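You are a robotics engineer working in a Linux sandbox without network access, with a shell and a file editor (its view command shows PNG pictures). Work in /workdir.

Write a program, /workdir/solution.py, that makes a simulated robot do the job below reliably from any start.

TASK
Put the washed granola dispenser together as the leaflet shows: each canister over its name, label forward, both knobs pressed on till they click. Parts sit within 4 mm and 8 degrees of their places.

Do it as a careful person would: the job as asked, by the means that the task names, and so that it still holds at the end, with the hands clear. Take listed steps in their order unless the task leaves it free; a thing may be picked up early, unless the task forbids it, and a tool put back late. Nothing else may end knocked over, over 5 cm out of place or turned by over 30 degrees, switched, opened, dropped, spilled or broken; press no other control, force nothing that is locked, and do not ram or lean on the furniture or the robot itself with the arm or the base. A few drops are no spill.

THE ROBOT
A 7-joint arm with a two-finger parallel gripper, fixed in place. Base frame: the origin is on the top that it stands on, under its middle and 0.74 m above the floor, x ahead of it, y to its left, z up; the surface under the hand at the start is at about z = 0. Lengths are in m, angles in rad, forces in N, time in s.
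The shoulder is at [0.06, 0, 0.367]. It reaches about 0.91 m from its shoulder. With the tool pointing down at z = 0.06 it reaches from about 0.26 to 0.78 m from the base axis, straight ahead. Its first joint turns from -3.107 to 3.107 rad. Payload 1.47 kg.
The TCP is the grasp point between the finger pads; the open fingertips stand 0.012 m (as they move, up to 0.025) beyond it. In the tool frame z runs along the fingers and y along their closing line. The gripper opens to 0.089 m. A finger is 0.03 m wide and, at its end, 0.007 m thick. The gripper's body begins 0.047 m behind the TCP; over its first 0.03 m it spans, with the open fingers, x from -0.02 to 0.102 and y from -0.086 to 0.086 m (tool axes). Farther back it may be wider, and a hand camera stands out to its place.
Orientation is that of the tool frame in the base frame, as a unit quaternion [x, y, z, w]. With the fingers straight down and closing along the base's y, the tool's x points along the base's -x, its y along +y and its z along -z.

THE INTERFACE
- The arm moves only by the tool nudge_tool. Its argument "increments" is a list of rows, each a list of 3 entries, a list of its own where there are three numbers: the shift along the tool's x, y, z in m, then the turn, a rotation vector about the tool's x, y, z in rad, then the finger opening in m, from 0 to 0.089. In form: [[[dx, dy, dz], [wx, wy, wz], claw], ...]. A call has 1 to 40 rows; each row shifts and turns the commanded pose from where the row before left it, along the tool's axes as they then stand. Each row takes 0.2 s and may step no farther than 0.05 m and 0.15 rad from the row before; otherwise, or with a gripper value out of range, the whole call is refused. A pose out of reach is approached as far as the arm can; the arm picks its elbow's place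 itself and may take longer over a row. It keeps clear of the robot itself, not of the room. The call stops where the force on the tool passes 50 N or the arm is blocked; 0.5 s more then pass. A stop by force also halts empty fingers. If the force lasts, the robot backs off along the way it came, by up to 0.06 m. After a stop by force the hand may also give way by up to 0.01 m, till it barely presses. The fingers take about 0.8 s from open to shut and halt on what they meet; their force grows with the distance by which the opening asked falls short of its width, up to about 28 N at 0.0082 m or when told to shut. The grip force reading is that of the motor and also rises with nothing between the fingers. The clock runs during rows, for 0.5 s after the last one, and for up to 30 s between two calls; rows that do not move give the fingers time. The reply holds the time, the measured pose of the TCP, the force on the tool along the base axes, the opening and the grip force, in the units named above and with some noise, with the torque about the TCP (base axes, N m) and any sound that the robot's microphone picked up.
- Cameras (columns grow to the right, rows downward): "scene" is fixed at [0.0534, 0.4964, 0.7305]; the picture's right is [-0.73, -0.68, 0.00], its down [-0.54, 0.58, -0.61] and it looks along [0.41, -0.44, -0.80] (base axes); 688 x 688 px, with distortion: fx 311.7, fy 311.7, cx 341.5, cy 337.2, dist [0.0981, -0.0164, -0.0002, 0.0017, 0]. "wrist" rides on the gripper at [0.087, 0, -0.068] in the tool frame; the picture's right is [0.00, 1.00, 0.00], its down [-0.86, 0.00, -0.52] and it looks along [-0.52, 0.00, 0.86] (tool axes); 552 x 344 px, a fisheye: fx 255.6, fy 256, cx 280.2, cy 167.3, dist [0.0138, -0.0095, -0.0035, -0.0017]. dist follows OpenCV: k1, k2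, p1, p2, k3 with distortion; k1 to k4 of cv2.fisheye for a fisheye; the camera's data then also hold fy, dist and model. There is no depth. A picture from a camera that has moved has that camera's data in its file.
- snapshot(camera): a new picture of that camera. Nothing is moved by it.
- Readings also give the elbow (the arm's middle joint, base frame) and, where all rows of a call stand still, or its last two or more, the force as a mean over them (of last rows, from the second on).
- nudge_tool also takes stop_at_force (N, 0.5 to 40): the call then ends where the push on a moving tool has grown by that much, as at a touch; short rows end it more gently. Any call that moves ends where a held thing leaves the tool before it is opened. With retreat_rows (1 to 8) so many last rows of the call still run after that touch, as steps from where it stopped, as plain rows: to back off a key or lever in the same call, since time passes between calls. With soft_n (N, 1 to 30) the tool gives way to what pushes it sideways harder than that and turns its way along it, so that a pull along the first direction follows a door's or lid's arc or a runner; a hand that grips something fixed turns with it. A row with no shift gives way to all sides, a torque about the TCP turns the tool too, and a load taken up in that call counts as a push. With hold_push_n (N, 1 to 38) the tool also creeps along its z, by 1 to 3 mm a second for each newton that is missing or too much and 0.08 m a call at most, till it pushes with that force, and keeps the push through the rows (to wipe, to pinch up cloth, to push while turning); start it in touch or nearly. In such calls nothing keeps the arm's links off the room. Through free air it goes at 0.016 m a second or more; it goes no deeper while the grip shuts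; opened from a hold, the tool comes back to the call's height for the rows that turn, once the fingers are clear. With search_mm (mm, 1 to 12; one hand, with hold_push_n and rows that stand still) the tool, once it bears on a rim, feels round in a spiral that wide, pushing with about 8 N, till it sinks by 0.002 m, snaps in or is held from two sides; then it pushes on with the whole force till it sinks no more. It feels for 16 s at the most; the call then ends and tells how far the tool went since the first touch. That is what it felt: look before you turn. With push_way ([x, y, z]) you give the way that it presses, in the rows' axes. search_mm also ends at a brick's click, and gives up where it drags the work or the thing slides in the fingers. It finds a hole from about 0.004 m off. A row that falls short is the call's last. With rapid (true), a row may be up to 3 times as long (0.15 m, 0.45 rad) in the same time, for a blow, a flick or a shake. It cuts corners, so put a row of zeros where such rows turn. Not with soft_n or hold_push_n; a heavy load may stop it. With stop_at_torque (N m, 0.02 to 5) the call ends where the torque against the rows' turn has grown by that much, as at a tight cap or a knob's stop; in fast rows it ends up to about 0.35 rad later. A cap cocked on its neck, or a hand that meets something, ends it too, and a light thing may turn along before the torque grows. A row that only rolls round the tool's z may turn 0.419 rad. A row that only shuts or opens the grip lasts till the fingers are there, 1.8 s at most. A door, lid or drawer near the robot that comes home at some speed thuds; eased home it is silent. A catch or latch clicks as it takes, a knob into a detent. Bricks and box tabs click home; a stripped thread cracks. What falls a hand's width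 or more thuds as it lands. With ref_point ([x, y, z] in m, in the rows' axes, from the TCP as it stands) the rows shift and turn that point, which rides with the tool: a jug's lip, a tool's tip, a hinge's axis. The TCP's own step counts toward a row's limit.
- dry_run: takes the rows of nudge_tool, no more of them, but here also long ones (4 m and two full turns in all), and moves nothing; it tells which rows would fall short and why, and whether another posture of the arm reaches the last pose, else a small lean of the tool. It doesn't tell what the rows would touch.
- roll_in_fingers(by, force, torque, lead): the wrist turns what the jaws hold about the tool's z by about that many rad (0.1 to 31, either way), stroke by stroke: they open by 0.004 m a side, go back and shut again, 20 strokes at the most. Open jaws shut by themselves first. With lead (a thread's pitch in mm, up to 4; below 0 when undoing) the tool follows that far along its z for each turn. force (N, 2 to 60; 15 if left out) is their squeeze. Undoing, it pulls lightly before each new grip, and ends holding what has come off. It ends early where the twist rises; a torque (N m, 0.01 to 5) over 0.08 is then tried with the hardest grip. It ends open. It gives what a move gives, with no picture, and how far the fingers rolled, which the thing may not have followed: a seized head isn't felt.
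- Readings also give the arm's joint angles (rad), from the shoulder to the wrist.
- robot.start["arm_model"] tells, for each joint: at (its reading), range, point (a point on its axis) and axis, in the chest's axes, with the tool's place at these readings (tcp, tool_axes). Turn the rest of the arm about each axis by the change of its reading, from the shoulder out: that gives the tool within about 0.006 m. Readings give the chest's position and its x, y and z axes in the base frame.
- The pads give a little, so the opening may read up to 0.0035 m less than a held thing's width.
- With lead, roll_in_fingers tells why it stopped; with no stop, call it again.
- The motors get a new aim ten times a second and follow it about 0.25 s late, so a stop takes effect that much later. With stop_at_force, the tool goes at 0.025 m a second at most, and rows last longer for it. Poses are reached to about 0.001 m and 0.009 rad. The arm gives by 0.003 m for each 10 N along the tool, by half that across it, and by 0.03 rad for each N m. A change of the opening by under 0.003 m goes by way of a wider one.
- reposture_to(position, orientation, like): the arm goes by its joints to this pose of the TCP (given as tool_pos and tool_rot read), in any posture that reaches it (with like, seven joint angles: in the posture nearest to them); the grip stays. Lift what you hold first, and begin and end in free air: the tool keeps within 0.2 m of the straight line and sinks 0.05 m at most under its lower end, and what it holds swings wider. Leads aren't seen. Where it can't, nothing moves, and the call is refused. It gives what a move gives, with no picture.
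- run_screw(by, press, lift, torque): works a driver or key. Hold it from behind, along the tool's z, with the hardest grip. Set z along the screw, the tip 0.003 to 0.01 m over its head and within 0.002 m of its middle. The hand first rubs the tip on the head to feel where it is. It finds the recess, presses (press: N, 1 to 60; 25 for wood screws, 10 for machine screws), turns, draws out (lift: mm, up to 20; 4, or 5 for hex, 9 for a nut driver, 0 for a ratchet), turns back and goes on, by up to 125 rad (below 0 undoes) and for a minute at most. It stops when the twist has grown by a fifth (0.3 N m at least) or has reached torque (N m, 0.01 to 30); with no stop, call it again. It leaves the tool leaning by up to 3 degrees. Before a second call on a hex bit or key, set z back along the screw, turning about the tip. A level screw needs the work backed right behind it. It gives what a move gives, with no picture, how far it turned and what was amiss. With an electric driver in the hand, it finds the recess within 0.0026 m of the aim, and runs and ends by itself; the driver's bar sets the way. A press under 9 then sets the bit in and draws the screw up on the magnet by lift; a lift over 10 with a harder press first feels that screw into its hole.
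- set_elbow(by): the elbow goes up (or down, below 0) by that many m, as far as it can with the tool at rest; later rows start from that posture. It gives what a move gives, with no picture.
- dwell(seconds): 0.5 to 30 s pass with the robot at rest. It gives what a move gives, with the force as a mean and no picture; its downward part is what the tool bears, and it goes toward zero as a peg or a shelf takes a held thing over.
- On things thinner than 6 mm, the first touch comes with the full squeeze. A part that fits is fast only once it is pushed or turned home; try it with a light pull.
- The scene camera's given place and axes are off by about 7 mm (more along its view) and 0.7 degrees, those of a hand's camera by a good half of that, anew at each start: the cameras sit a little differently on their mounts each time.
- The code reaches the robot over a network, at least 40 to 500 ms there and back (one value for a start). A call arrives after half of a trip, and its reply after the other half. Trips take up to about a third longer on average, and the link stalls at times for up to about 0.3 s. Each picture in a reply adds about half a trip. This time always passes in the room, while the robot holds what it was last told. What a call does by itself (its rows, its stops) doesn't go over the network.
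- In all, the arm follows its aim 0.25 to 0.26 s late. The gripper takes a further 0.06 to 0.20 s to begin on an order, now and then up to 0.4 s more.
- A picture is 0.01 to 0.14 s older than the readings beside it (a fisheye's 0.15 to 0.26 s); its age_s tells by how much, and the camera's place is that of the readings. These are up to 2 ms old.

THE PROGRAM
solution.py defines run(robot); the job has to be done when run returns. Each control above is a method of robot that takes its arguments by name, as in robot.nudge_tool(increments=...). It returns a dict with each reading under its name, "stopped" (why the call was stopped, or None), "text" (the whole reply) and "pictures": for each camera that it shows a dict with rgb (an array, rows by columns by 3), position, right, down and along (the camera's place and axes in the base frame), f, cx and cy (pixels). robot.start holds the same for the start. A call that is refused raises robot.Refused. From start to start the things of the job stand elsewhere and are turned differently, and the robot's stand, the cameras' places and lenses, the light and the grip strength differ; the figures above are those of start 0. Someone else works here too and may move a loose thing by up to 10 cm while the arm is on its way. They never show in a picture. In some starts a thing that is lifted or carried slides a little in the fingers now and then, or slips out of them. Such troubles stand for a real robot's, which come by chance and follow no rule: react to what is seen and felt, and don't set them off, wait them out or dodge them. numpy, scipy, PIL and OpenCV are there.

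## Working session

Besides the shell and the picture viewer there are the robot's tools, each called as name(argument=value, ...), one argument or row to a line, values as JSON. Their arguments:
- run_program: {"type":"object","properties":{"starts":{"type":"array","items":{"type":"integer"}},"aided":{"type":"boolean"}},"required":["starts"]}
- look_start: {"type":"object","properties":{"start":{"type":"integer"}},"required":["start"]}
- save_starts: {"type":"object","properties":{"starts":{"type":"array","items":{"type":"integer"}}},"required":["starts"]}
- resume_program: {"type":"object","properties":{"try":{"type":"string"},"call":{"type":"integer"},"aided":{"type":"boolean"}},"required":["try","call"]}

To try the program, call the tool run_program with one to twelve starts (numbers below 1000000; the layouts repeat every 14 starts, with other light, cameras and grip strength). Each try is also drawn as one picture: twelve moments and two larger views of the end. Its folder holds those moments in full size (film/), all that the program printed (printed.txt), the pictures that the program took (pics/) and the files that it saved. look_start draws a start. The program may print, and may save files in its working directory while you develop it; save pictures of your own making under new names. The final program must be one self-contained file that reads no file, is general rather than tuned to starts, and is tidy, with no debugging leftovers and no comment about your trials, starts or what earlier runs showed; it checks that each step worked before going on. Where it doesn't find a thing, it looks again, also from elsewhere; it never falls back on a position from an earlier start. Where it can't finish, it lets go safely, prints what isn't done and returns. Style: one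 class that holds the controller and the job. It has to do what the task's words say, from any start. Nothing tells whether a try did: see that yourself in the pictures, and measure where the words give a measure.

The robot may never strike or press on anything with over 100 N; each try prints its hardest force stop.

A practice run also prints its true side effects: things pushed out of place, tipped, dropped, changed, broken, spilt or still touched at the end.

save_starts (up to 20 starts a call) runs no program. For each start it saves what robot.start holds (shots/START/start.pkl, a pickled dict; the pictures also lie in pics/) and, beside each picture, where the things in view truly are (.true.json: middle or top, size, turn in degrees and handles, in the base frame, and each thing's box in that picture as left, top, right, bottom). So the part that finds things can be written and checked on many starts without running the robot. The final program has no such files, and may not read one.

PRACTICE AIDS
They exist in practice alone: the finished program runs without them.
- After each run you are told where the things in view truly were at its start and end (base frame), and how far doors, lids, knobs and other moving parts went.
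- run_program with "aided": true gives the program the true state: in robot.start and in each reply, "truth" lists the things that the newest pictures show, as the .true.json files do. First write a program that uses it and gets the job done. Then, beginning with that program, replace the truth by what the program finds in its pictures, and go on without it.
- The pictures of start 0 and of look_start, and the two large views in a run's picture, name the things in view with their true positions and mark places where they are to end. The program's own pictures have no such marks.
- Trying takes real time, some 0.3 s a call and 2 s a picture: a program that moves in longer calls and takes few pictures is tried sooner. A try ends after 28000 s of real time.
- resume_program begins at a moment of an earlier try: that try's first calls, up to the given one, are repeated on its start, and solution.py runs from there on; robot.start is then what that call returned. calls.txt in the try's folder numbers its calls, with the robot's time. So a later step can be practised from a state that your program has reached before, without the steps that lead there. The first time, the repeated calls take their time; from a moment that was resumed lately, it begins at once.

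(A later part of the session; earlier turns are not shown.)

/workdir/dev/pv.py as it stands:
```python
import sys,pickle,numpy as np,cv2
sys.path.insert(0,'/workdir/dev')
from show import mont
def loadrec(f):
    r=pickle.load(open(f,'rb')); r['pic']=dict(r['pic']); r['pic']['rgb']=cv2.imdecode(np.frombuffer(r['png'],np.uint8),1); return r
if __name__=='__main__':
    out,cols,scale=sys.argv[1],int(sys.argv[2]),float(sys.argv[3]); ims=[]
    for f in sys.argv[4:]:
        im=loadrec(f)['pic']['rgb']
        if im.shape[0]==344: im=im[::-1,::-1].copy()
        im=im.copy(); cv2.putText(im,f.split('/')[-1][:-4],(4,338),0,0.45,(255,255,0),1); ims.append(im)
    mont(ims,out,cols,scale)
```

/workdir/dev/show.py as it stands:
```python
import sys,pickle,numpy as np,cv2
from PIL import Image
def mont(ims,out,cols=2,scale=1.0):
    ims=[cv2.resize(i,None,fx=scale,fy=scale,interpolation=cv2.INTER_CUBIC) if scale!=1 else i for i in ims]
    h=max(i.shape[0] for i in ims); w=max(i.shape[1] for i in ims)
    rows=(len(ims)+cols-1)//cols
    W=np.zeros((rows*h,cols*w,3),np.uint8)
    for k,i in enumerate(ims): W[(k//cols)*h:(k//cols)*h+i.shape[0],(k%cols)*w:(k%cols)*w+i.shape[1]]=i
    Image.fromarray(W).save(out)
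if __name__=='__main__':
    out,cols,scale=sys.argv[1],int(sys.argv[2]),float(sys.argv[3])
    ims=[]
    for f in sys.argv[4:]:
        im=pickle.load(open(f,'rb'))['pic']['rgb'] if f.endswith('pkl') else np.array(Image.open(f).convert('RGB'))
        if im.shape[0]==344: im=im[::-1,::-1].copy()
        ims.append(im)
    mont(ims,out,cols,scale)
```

run_program(
  starts=[21,22,23,24,25,26,27,29,31,32],
  aided=true,
)

```text
start 21: the program ran to its end; ended at 595 s after 424 calls; force stops 0; side effects: none; picture: runs/012_start21/film.png
truly, at the start (base frame, m): black spout middle [0.501, 0.013, 0.019], turned -115.0 degrees; wheel housing middle [0.724, -0.16, 0.025], turned -151.0 degrees; paddle wheel middle [0.658, -0.01, 0.02], turned -150.0 degrees; granola canister middle [0.79, -0.296, 0.068], turned -121.0 degrees; canister lid middle [0.876, -0.113, 0.016], turned 153.0 degrees; black spout middle [0.192, 0.032, 0.019], turned -121.0 degrees; wheel housing middle [0.572, -0.335, 0.025], turned 49.0 degrees; paddle wheel middle [0.313, -0.021, 0.02], turned 166.0 degrees; muesli canister middle [0.264, -0.249, 0.068], turned -76.0 degrees; canister lid middle [0.077, -0.24, 0.016], turned 32.0 degrees; ribbed knob middle [0.752, -0.077, 0.011], turned 128.0 degrees; ribbed knob middle [0.185, -0.067, 0.011], turned -88.0 degrees; leaflet middle [0.15, -0.437, 0.133], turned -179.0 degrees; dispenser stand middle [0.5, -0.171, 0.08], turned -180.0 degrees
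truly, at the end (base frame, m): wheel housing middle [0.572, -0.169, 0.15], turned 0.0 degrees; paddle wheel middle [0.572, -0.159, 0.15], turned -180.0 degrees; granola canister middle [0.572, -0.168, 0.231], turned -180.0 degrees; canister lid middle [0.876, -0.113, 0.016], turned 153.0 degrees; wheel housing middle [0.428, -0.17, 0.15], turned 0.0 degrees; muesli canister middle [0.308, -0.221, 0.052], turned -176.0 degrees; canister lid middle [0.439, -0.169, 0.183], turned -1.0 degrees; ribbed knob middle [0.572, -0.136, 0.023], turned 136.0 degrees; ribbed knob middle [0.427, -0.125, 0.15], turned -179.0 degrees; dispenser stand middle [0.5, -0.171, 0.08], turned -180.0 degrees

start 22: the program ran to its end; ended at 659 s after 483 calls; force stops 0; side effects: none; picture: runs/012_start22/film.png
truly, at the start (base frame, m): black spout middle [0.23, -0.192, 0.019], turned -39.0 degrees; wheel housing middle [0.189, -0.059, 0.025], turned -45.0 degrees; paddle wheel middle [0.1, -0.18, 0.02], turned -55.0 degrees; granola canister middle [0.526, -0.003, 0.068], turned -67.0 degrees; canister lid middle [0.206, 0.091, 0.016], turned -106.0 degrees; black spout middle [0.358, -0.337, 0.019], turned 29.0 degrees; wheel housing middle [0.556, -0.371, 0.025], turned -6.0 degrees; paddle wheel middle [0.394, -0.457, 0.02], turned -56.0 degrees; muesli canister middle [0.75, -0.415, 0.068], turned -9.0 degrees; canister lid middle [0.658, -0.551, 0.016], turned -74.0 degrees; ribbed knob middle [0.153, -0.226, 0.011], turned -175.0 degrees; ribbed knob middle [0.512, -0.517, 0.011], turned -175.0 degrees; dispenser stand middle [0.404, -0.162, 0.08], turned -45.0 degrees
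truly, at the end (base frame, m): wheel housing middle [0.352, -0.113, 0.15], turned -45.0 degrees; paddle wheel middle [0.344, -0.12, 0.15], turned -45.0 degrees; granola canister middle [0.352, -0.113, 0.231], turned -45.0 degrees; canister lid middle [0.352, -0.112, 0.307], turned -135.0 degrees; wheel housing middle [0.454, -0.213, 0.15], turned 135.0 degrees; paddle wheel middle [0.447, -0.221, 0.15], turned -45.0 degrees; muesli canister middle [0.454, -0.212, 0.231], turned -45.0 degrees; canister lid middle [0.453, -0.214, 0.311], turned 135.0 degrees; ribbed knob middle [0.32, -0.145, 0.15], turned -45.0 degrees; ribbed knob middle [0.422, -0.246, 0.15], turned 135.0 degrees; dispenser stand middle [0.404, -0.162, 0.08], turned -45.0 degrees

start 23: the program ran to its end; ended at 451 s after 349 calls; force stops 0; side effects: none; picture: runs/012_start23/film.png
truly, at the start (base frame, m): black spout middle [0.364, 0.313, 0.019], turned 144.0 degrees; wheel housing middle [0.299, -0.012, 0.025], turned 78.0 degrees; paddle wheel middle [0.185, -0.038, 0.02], turned 15.0 degrees; granola canister middle [0.242, 0.271, 0.068], turned 1.0 degrees; canister lid middle [0.181, 0.116, 0.016], turned 82.0 degrees; black spout middle [0.591, -0.083, 0.019], turned 108.0 degrees; wheel housing middle [0.763, -0.076, 0.025], turned -142.0 degrees; paddle wheel middle [0.675, -0.002, 0.02], turned -2.0 degrees; muesli canister middle [0.679, 0.185, 0.068], turned 85.0 degrees; canister lid middle [0.878, 0.184, 0.016], turned 131.0 degrees; ribbed knob middle [0.415, -0.008, 0.011], turned -150.0 degrees; ribbed knob middle [0.512, -0.063, 0.011], turned 26.0 degrees; dispenser stand middle [0.45, 0.121, 0.08], turned 0.0 degrees
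truly, at the end (base frame, m): black spout middle [0.378, 0.12, 0.106], turned 180.0 degrees; wheel housing middle [0.378, 0.12, 0.15], turned -180.0 degrees; paddle wheel middle [0.185, -0.038, 0.02], turned 15.0 degrees; granola canister middle [0.378, 0.12, 0.231], turned 0.0 degrees; canister lid middle [0.181, 0.116, 0.016], turned 82.0 degrees; wheel housing middle [0.523, 0.119, 0.15], turned -180.0 degrees; paddle wheel middle [0.522, 0.109, 0.15], turned 0.0 degrees; muesli canister middle [0.523, 0.119, 0.231], turned 0.0 degrees; canister lid middle [0.878, 0.184, 0.016], turned 131.0 degrees; ribbed knob middle [0.415, -0.008, 0.011], turned -150.0 degrees; ribbed knob middle [0.522, 0.074, 0.15], turned 0.0 degrees; dispenser stand middle [0.45, 0.121, 0.08], turned 0.0 degrees

start 24: the program ran to its end; ended at 524 s after 427 calls; force stops 0; side effects: none; picture: runs/012_start24/film.png
truly, at the start (base frame, m): black spout middle [0.556, -0.158, 0.019], turned -89.0 degrees; wheel housing middle [0.438, -0.06, 0.025], turned 86.0 degrees; paddle wheel middle [0.262, -0.091, 0.02], turned -7.0 degrees; granola canister middle [0.249, 0.138, 0.068], turned 30.0 degrees; canister lid middle [0.457, 0.254, 0.016], turned 60.0 degrees; black spout middle [0.435, -0.156, 0.019], turned 178.0 degrees; wheel housing middle [0.734, 0.035, 0.025], turned 64.0 degrees; paddle wheel middle [0.73, -0.102, 0.02], turned -17.0 degrees; muesli canister middle [0.735, 0.155, 0.068], turned 0.0 degrees; canister lid middle [0.876, -0.003, 0.016], turned 46.0 degrees; ribbed knob middle [0.331, -0.056, 0.011], turned 129.0 degrees; ribbed knob middle [0.839, -0.155, 0.011], turned -33.0 degrees; dispenser stand middle [0.5, 0.071,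 0.08], turned 0.0 degrees
truly, at the end (base frame, m): black spout middle [0.571, 0.07, 0.106], turned 90.0 degrees; wheel housing middle [0.428, 0.069, 0.15], turned 180.0 degrees; paddle wheel middle [0.428, 0.058, 0.15], turned 0.0 degrees; granola canister middle [0.428, 0.069, 0.231], turned 0.0 degrees; canister lid middle [0.428, 0.068, 0.307], turned 0.0 degrees; wheel housing middle [0.571, 0.069, 0.15], turned 180.0 degrees; paddle wheel middle [0.572, 0.059, 0.15], turned 0.0 degrees; muesli canister middle [0.571, 0.069, 0.231], turned 0.0 degrees; canister lid middle [0.876, -0.003, 0.016], turned 46.0 degrees; ribbed knob middle [0.428, 0.023, 0.15], turned 180.0 degrees; ribbed knob middle [0.572, 0.023, 0.15], turned -180.0 degrees; dispenser stand middle [0.5, 0.071, 0.08], turned 0.0 degrees

start 25: the program ran to its end; ended at 411 s after 271 calls; force stops 0; side effects: none; picture: runs/012_start25/film.png
truly, at the start (base frame, m): black spout middle [0.465, 0.03, 0.019], turned -138.0 degrees; wheel housing middle [0.163, 0.077, 0.025], turned 104.0 degrees; paddle wheel middle [0.195, -0.021, 0.02], turned -28.0 degrees; granola canister middle [0.184, 0.365, 0.068], turned 30.0 degrees; black spout middle [0.696, 0.022, 0.019], turned 96.0 degrees; wheel housing middle [0.466, 0.347, 0.025], turned -2.0 degrees; paddle wheel middle [0.593, -0.027, 0.02], turned -7.0 degrees; muesli canister middle [0.659, 0.153, 0.068], turned 169.0 degrees; canister lid middle [0.826, 0.081, 0.016], turned -76.0 degrees; ribbed knob middle [0.282, -0.018, 0.011], turned 99.0 degrees; ribbed knob middle [0.414, -0.054, 0.011], turned 35.0 degrees; dispenser stand middle [0.4, 0.171, 0.08], turned 0.0 degrees; leaflet middle [0.76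, 0.399, 0.133], turned -6.0 degrees
truly, at the end (base frame, m): black spout middle [0.539, 0.007, 0.023], turned 170.0 degrees; wheel housing middle [0.163, 0.077, 0.025], turned 104.0 degrees; paddle wheel middle [0.195, -0.021, 0.02], turned -28.0 degrees; granola canister middle [0.184, 0.365, 0.068], turned 30.0 degrees; canister lid middle [0.02, 0.252, 0.016], turned 5.0 degrees; wheel housing middle [0.473, 0.17, 0.15], turned 180.0 degrees; paddle wheel middle [0.473, 0.16, 0.15], turned 0.0 degrees; muesli canister middle [0.473, 0.171, 0.231], turned -1.0 degrees; canister lid middle [0.472, 0.169, 0.311], turned 177.0 degrees; ribbed knob middle [0.282, -0.018, 0.011], turned 99.0 degrees; ribbed knob middle [0.473, 0.124, 0.15], turned -180.0 degrees; dispenser stand middle [0.4, 0.171, 0.08], turned 0.0 degrees

start 26: the program ran to its end; ended at 98 s after 84 calls; force stops 0; side effects: none; picture: runs/012_start26/film.png
truly, at the start (base frame, m): black spout middle [0.349, -0.036, 0.019], turned 27.0 degrees; wheel housing middle [0.178, 0.128, 0.025], turned 138.0 degrees; paddle wheel middle [0.224, -0.015, 0.02], turned -7.0 degrees; granola canister middle [0.304, 0.364, 0.068], turned -129.0 degrees; canister lid middle [0.129, 0.27, 0.016], turned 63.0 degrees; black spout middle [0.474, -0.031, 0.019], turned -9.0 degrees; wheel housing middle [0.813, 0.16, 0.025], turned 158.0 degrees; paddle wheel middle [0.641, 0.0, 0.02], turned -2.0 degrees; muesli canister middle [0.642, 0.177, 0.068], turned 158.0 degrees; canister lid middle [0.775, -0.014, 0.016], turned 17.0 degrees; ribbed knob middle [0.163, 0.048, 0.011], turned 93.0 degrees; ribbed knob middle [0.466, 0.046, 0.011], turned 130.0 degrees; dispenser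 stand middle [0.4, 0.171, 0.08], turned 0.0 degrees; leaflet middle [0.695, 0.411, 0.133], turned 1.0 degrees
truly, at the end (base frame, m): black spout middle [0.328, 0.169, 0.106], turned 90.0 degrees; wheel housing middle [0.178, 0.128, 0.025], turned 138.0 degrees; paddle wheel middle [0.224, -0.015, 0.02], turned -7.0 degrees; granola canister middle [0.304, 0.364, 0.068], turned -129.0 degrees; canister lid middle [0.129, 0.27, 0.016], turned 63.0 degrees; black spout middle [0.647, -0.076, 0.019], turned -179.0 degrees; wheel housing middle [0.813, 0.16, 0.025], turned 158.0 degrees; paddle wheel middle [0.641, 0.0, 0.02], turned -1.0 degrees; muesli canister middle [0.642, 0.177, 0.068], turned 158.0 degrees; canister lid middle [0.775, -0.014, 0.016], turned 17.0 degrees; ribbed knob middle [0.163, 0.048, 0.011], turned 93.0 degrees; ribbed knob middle [0.466, 0.046, 0.011], turned 130.0 degrees; dispenser stand middle [0.4, 0.171, 0.08], turned 0.0 degrees

start 27: the program ran to its end; ended at 330 s after 254 calls; force stops 4, the hardest at 67 N; side effects: none; picture: runs/012_start27/film.png
truly, at the start (base frame, m): black spout middle [0.526, -0.074, 0.019], turned 125.0 degrees; wheel housing middle [0.367, -0.076, 0.025], turned -129.0 degrees; paddle wheel middle [0.267, -0.11, 0.02], turned -6.0 degrees; granola canister middle [0.25, 0.187, 0.068], turned -170.0 degrees; canister lid middle [0.226, 0.03, 0.016], turned 27.0 degrees; black spout middle [0.595, -0.169, 0.019], turned -154.0 degrees; wheel housing middle [0.575, 0.289, 0.025], turned 1.0 degrees; paddle wheel middle [0.738, -0.078, 0.02], turned -9.0 degrees; muesli canister middle [0.44, 0.29, 0.068], turned 178.0 degrees; canister lid middle [0.865,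 -0.049, 0.016], turned 169.0 degrees; ribbed knob middle [0.382, -0.168, 0.011], turned -20.0 degrees; ribbed knob middle [0.615, -0.067, 0.011], turned -74.0 degrees; dispenser stand middle [0.5, 0.071, 0.08], turned 0.0 degrees
truly, at the end (base frame, m): wheel housing middle [0.434, 0.074, 0.15], turned 2.0 degrees; paddle wheel middle [0.435, 0.063, 0.15], turned 2.0 degrees; granola canister middle [0.233, 0.156, 0.052], turned -44.0 degrees; canister lid middle [0.228, 0.024, 0.016], turned 26.0 degrees; black spout middle [0.594, -0.151, 0.023], turned -179.0 degrees; wheel housing middle [0.575, 0.289, 0.025], turned 1.0 degrees; paddle wheel middle [0.738, -0.078, 0.02], turned -9.0 degrees; muesli canister middle [0.442, 0.294, 0.068], turned 176.0 degrees; canister lid middle [0.865, -0.049, 0.016], turned 169.0 degrees; ribbed knob middle [0.592, -0.145, 0.022], turned 164.0 degrees; ribbed knob middle [0.615, -0.067, 0.011], turned -74.0 degrees; dispenser stand middle [0.506, 0.079, 0.08], turned 2.0 degrees

start 29: the program crashed; ended at 7 s after 6 calls; force stops 0; side effects: none; picture: runs/012_start29/film.png
truly, at the start (base frame, m): black spout middle [0.036, -0.454, 0.019], turned -157.0 degrees; wheel housing middle [0.028, -0.243, 0.025], turned -32.0 degrees; paddle wheel middle [0.003, -0.35, 0.02], turned -45.0 degrees; granola canister middle [0.271, -0.138, 0.068], turned -113.0 degrees; canister lid middle [0.124, -0.192, 0.016], turned -43.0 degrees; black spout middle [0.185, -0.529, 0.019], turned 108.0 degrees; wheel housing middle [0.407, -0.637, 0.025], turned 13.0 degrees; paddle wheel middle [0.249, -0.587, 0.02], turned -41.0 degrees; muesli canister middle [0.463, -0.499, 0.068], turned -21.0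 degrees; canister lid middle [0.611, -0.63, 0.016], turned -142.0 degrees; ribbed knob middle [-0.083, -0.199, 0.011], turned 113.0 degrees; ribbed knob middle [0.258, -0.679, 0.011], turned 178.0 degrees
truly, at the end (base frame, m): black spout middle [0.036, -0.454, 0.019], turned -157.0 degrees; wheel housing middle [0.028, -0.243, 0.025], turned -32.0 degrees; paddle wheel middle [0.003, -0.35, 0.02], turned -45.0 degrees; granola canister middle [0.271, -0.138, 0.068], turned -113.0 degrees; canister lid middle [0.124, -0.192, 0.016], turned -43.0 degrees; black spout middle [0.185, -0.529, 0.019], turned 108.0 degrees; wheel housing middle [0.407, -0.637, 0.025], turned 13.0 degrees; paddle wheel middle [0.249, -0.587, 0.02], turned -41.0 degrees; muesli canister middle [0.463, -0.499, 0.068], turned -21.0 degrees; canister lid middle [0.611, -0.63, 0.016], turned -142.0 degrees; ribbed knob middle [-0.083, -0.199, 0.011], turned 113.0 degrees; ribbed knob middle [0.258, -0.679, 0.011], turned 178.0 degrees
Traceback (most recent call last):
  File "solution.py", line 689, in run
    def run(robot): Dev(robot).run()
                    ~~~~~~~~~~~~~~^^
  File "solution.py", line 683, in run
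    self.survey()
    ~~~~~~~~~~~^^
  File "solution.py", line 674, in survey
    self.stand=[t for t in self.things if t.kind=='stand'][0]; self.wall=self.stand.pose@pose((0,0.38,0))
               ~~~~~~~~~~~~~~~~~~~~~~~~~~~~~~~~~~~~~~~~~~~^^^
IndexError: list index out of range

start 31: the program ran to its end; ended at 635 s after 441 calls; force stops 4, the hardest at 60 N; side effects: none; picture: runs/012_start31/film.png
truly, at the start (base frame, m): black spout middle [0.616, -0.097, 0.019], turned -113.0 degrees; wheel housing middle [0.369, -0.118, 0.025], turned -10.0 degrees; paddle wheel middle [0.279, -0.074, 0.02], turned 0.0 degrees; granola canister middle [0.375, 0.235, 0.068], turned -7.0 degrees; canister lid middle [0.237, 0.08, 0.016], turned 18.0 degrees; black spout middle [0.622, 0.204, 0.019], turned 119.0 degrees; wheel housing middle [0.483, -0.055, 0.025], turned 7.0 degrees; paddle wheel middle [0.695, -0.045, 0.02], turned -1.0 degrees; muesli canister middle [0.779, 0.152, 0.068], turned -10.0 degrees; canister lid middle [0.861, -0.084, 0.016], turned 140.0 degrees; ribbed knob middle [0.503, -0.136, 0.011], turned -93.0 degrees; ribbed knob middle [0.707, 0.043, 0.011], turned 165.0 degrees; dispenser stand middle [0.5, 0.071, 0.08], turned 0.0 degrees
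truly, at the end (base frame, m): wheel housing middle [0.392, 0.085, 0.15], turned -144.0 degrees; paddle wheel middle [0.397, 0.077, 0.15], turned 36.0 degrees; granola canister middle [0.618, -0.029, 0.052], turned 47.0 degrees; canister lid middle [0.237, 0.08, 0.016], turned 18.0 degrees; black spout middle [0.509, 0.169, 0.106], turned -54.0 degrees; wheel housing middle [0.51, 0.17, 0.15], turned -144.0 degrees; paddle wheel middle [0.516, 0.162, 0.15], turned 36.0 degrees; muesli canister middle [0.449, 0.126, 0.208], turned 36.0 degrees; canister lid middle [0.437, 0.094, 0.028], turned 168.0 degrees; ribbed knob middle [0.418, 0.049, 0.15], turned -144.0 degrees; ribbed knob middle [0.537, 0.134, 0.15], turned 36.0 degrees; dispenser stand middle [0.45, 0.129, 0.08], turned 35.0 degrees

start 32: the program ran to its end; ended at 622 s after 413 calls; force stops 0; side effects: none; picture: runs/012_start32/film.png
truly, at the start (base frame, m): black spout middle [0.494, -0.277, 0.019], turned 1.0 degrees; wheel housing middle [0.187, -0.136, 0.025], turned 12.0 degrees; paddle wheel middle [0.316, -0.289, 0.02], turned -3.0 degrees; granola canister middle [0.321, 0.022, 0.068], turned -91.0 degrees; canister lid middle [0.064, -0.251, 0.016], turned 27.0 degrees; black spout middle [0.789, -0.229, 0.019], turned -116.0 degrees; wheel housing middle [0.504, 0.042, 0.025], turned -35.0 degrees; paddle wheel middle [0.649, -0.277, 0.02], turned 11.0 degrees; muesli canister middle [0.648, -0.044, 0.068], turned 138.0 degrees; canister lid middle [0.86, -0.097, 0.016], turned 12.0 degrees; ribbed knob middle [0.248, -0.285, 0.011], turned 141.0 degrees; ribbed knob middle [0.416, -0.274, 0.011], turned 138.0 degrees; dispenser stand middle [0.4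, -0.129, 0.08], turned 0.0 degrees
truly, at the end (base frame, m): wheel housing middle [0.328, -0.13, 0.15], turned 0.0 degrees; paddle wheel middle [0.328, -0.14, 0.15], turned 0.0 degrees; granola canister middle [0.328, -0.13, 0.231], turned -1.0 degrees; canister lid middle [0.329, -0.131, 0.307], turned 89.0 degrees; black spout middle [0.472, -0.13, 0.106], turned 0.0 degrees; wheel housing middle [0.473, -0.13, 0.15], turned 180.0 degrees; paddle wheel middle [0.473, -0.141, 0.15], turned 0.0 degrees; muesli canister middle [0.473, -0.131, 0.231], turned 0.0 degrees; canister lid middle [0.86, -0.097, 0.016], turned 12.0 degrees; ribbed knob middle [0.328, -0.175, 0.15], turned 0.0 degrees; ribbed knob middle [0.473, -0.176, 0.15], turned 180.0 degrees; dispenser stand middle [0.4, -0.129, 0.08], turned 0.0 degrees
```

```bash
cd /workdir; for d in runs/012_start*; do echo "== $d"; python - $d/log.txt <<'E'
import sys,re,os
if not os.path.exists(sys.argv[1]): sys.exit()
out=[]
for l in open(sys.argv[1]):
    l=l.strip()
    m=re.match(r'(\w+) (-?1) lean ([\d.]+)',l)
    if m: out.append('\n'+m[1]+m[2]+' L'+m[3][:-2]); continue
    if l.startswith('MOVED'): out.append('MOVED'+('late' if 'late' in l else '')+re.search(r'\(([\d.]{5})',l[10:] if 0 else l.replace('np.float64(',''))[1]); continue
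    if l.startswith('NO PLAN'): out.append('\n'+l); continue
    if l.startswith('LOST'): out.append(l.split(' tool_pos')[0][:70]); continue
    if l.startswith('lies'): out.append(l); continue
    if l.startswith('travel failed'): out.append(l[:50]); continue
    m=re.match(r'(held|hover|entry) t ([\d.]+) off\(tool\) \[(.*)\] tilt (\d+)',l)
    if m:
        v=[float(x) for x in m[3].split()]
        if max(map(abs,v))>2.2 or 2<int(m[4])<88: out.append(f'{m[1]}{v}t{m[4]}')
        continue
    m=re.match(r'above seat \[(.*)\]',l)
    if m:
        v=[round(float(x),1) for x in m[1].split()]
        if max(map(abs,v))>2.5: out.append(f'STOP{v}')
print(' | '.join(out).replace('| \n','\n').replace('\n',' ;; '))
E
done
```

```text
== runs/012_start21
 ;; spout-1 L8  ;; spout1 L32  ;; housing-1 L0  ;; housing1 L0  ;; wheel-1 L0 | STOP[-0.6, -0.6, 25.4]  ;; wheel1 L16 | STOP[-0.3, 0.5, 5.1]  ;; knob-1 L55 | STOP[-0.8, -10.4, -0.1]  ;; knob1 L40  ;; canister-1 L16  ;; canister1 L0  ;; NO PLAN lid  ;; lid1 L16 | travel failed None | travel failed None | STOP[-0.3, -0.6, -4.5]
== runs/012_start22
 ;; spout-1 L16  ;; spout1 L8 | MOVEDlate0.052  ;; spout1 L8  ;; housing-1 L48  ;; housing1 L0  ;; wheel-1 L16  ;; wheel1 L0  ;; knob-1 L40  ;; knob1 L48  ;; canister-1 L0  ;; canister1 L24  ;; lid-1 L24  ;; lid1 L40 | STOP[-1.3, -0.7, 6.8]
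== runs/012_start23
 ;; spout-1 L8  ;; spout1 L0 | MOVEDlate0.053  ;; spout1 L0  ;; housing-1 L16  ;; housing1 L8  ;; NO PLAN wheel  ;; wheel1 L0  ;; knob1 L48  ;; canister-1 L0 | STOP[0.8, 0.8, 11.6]  ;; canister1 L0  ;; NO PLAN lid  ;; NO PLAN lid
== runs/012_start24
 ;; spout-1 L8  ;; spout1 L0  ;; housing-1 L16  ;; housing1 L8  ;; wheel-1 L16  ;; wheel1 L0 | STOP[0.5, 0.3, 3.7]  ;; knob-1 L40  ;; knob1 L48  ;; canister-1 L8  ;; canister1 L0  ;; lid-1 L8  ;; NO PLAN lid
== runs/012_start25
 ;; spout-1 L8 | LOST lift2 spout t 57.8 tool [0.4652 0.0302 0.1557] 19, -0.532] | lies [0.539, 0.007, 0.023] 170.0 67 [-0.011, 0.057] | lies [0.696, 0.022, 0.019] 96.0 0 [0.0, 0.038]  ;; spout1 L8  ;; housing1 L24  ;; wheel1 L8 | entry[0.2, 0.2, 2.4]t86 | STOP[0.5, 1.0, 4.6]  ;; knob1 L40  ;; canister1 L0  ;; lid1 L16 | STOP[0.2, -0.1, 6.9]
== runs/012_start26
 ;; spout-1 L16 | hover[3.1, 0.3, 3.2]t4 | entry[-0.6, 0.2, 1.0]t4 | STOP[1.0, 0.9, 4.0]  ;; spout1 L8 | travel failed the held thing left the tool; the co | LOST travel spout t 85.7 tool [0.4816 0.0168 0.2476] : 17.5 | lies [0.328, 0.169, 0.106] 90.0 0 [0.087, 0.125] | lies [0.647, -0.076, 0.019] -179.0 180 [0.0, 0.038]  ;; NO PLAN housing
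== runs/012_start27
 ;; spout-1 L0  ;; spout1 L0 | LOST lift2 spout t 93.8 tool [ 0.5939 -0.1683  0.1502] .747, -0.752] | lies [0.428, 0.07, 0.106] 0.0 0 [0.087, 0.125] | lies [0.583, -0.154, 0.023] -145.0 67 [-0.011, 0.057]  ;; housing-1 L16  ;; wheel-1 L16  ;; knob-1 L40 | STOP[-1.0, -3.0, 1.3]  ;; canister-1 L8  ;; lid-1 L24 | travel failed None | travel failed None | STOP[0.6, 0.8, -6.2]
== runs/012_start29

== runs/012_start31
 ;; spout-1 L0  ;; spout1 L8  ;; housing-1 L16  ;; housing1 L8  ;; wheel-1 L16  ;; wheel1 L0  ;; knob-1 L48  ;; knob1 L55 | entry[0.0, 0.1, -2.3]t90  ;; canister-1 L0 | hover[0.2, 1.2, 4.0]t0  ;; canister1 L0 | hover[0.0, 1.5, 6.7]t1  ;; lid-1 L24 | travel failed None | travel failed the held thing left the tool; the co | LOST travel lid t 564.0 tool [0.4249 0.0826 0.3391] 1, 2.128, 0.017, 1 | lies [0.237, 0.08, 0.016] 18.0 0 [0.0, 0.031] | lies [0.861, -0.084, 0.016] 140.0 0 [0.0, 0.031]  ;; lid1 L32 | entry[-1.3, 0.5, 2.3]t0 | STOP[0.4, 0.5, -3.9]
== runs/012_start32
 ;; spout-1 L8  ;; spout1 L16 | MOVEDlate0.067  ;; spout1 L40  ;; housing-1 L24  ;; housing1 L0 | hover[-0.1, 0.3, 3.2]t0  ;; wheel-1 L8  ;; wheel1 L0  ;; knob-1 L40  ;; knob1 L40  ;; canister-1 L16  ;; canister1 L0  ;; lid-1 L16 | held[4.2, 0.0, 9.0]t0 | hover[4.4, -0.6, 8.6]t0  ;; NO PLAN lid
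```

```bash
cd /workdir
ls runs/012_start22 | tr '\n' ' ' | cut -c1-2000; d=runs/012_start24; python dev/pv.py v/a.png 3 1 $(ls $d/*pick_spout* | head -1) $(ls $d/*near_spout* | head -1) $(ls $d/*hover_spout* | head -1) $(ls $d/*hover_housing* | head -1) $(ls $d/*near_wheel* | head -1) $(ls $d/*hover_wheel* | head -1) $(ls $d/*near_knob* | head -1) $(ls $d/*hover_knob* | head -1) $(ls $d/*entry_knob* | head -1) $(ls $d/*pick_can* | head -1) $(ls $d/*hover_can* | head -1) $(ls $d/*hover_lid* | head -1)
```

```text
calls.txt film film.png log.txt p000_over.pkl p001_scene.pkl p002_survey.pkl p003_survey.pkl p004_survey.pkl p005_survey.pkl p006_survey.pkl p007_survey.pkl p008_pick_spout.pkl p009_near_spout.pkl p010_held_spout.pkl p011_hover_spout.pkl p012_entry_spout.pkl p013_down_spout.pkl p014_done_spout.pkl p015_pick_spout.pkl p016_near_spout.pkl p017_pick_spout.pkl p018_near_spout.pkl p019_held_spout.pkl p020_hover_spout.pkl p021_entry_spout.pkl p022_down_spout.pkl p023_done_spout.pkl p024_pick_housing.pkl p025_near_housing.pkl p026_held_housing.pkl p027_hover_housing.pkl p028_entry_housing.pkl p029_down_housing.pkl p030_done_housing.pkl p031_pick_housing.pkl p032_near_housing.pkl p033_held_housing.pkl p034_hover_housing.pkl p035_entry_housing.pkl p036_down_housing.pkl p037_done_housing.pkl p038_pick_wheel.pkl p039_near_wheel.pkl p040_held_wheel.pkl p041_hover_wheel.pkl p042_entry_wheel.pkl p043_down_wheel.pkl p044_done_wheel.pkl p045_pick_wheel.pkl p046_near_wheel.pkl p047_held_wheel.pkl p048_hover_wheel.pkl p049_entry_wheel.pkl p050_down_wheel.pkl p051_done_wheel.pkl p052_pick_knob.pkl p053_near_knob.pkl p054_held_knob.pkl p055_hover_knob.pkl p056_entry_knob.pkl p057_down_knob.pkl p058_done_knob.pkl p059_pick_knob.pkl p060_near_knob.pkl p061_held_knob.pkl p062_hover_knob.pkl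 p063_entry_knob.pkl p064_down_knob.pkl p065_done_knob.pkl p066_pick_canister.pkl p067_near_canister.pkl p068_held_canister.pkl p069_hover_canister.pkl p070_entry_canister.pkl p071_down_canister.pkl p072_done_canister.pkl p073_pick_canister.pkl p074_near_canister.pkl p075_held_canister.pkl p076_hover_canister.pkl p077_entry_canister.pkl p078_down_canister.pkl p079_done_canister.pkl p080_pick_lid.pkl p081_near_lid.pkl p082_held_lid.pkl p083_hover_lid.pkl p084_entry_lid.pkl p085_down_lid.pkl p086_done_lid.pkl p087_pick_lid.pkl p088_near_lid.pkl p089_held_lid.pkl p090_hover_lid.pkl p091_entry_lid.pkl p092_down_lid.pkl p093_done_lid.pkl pics printed.txt solution.py 
```

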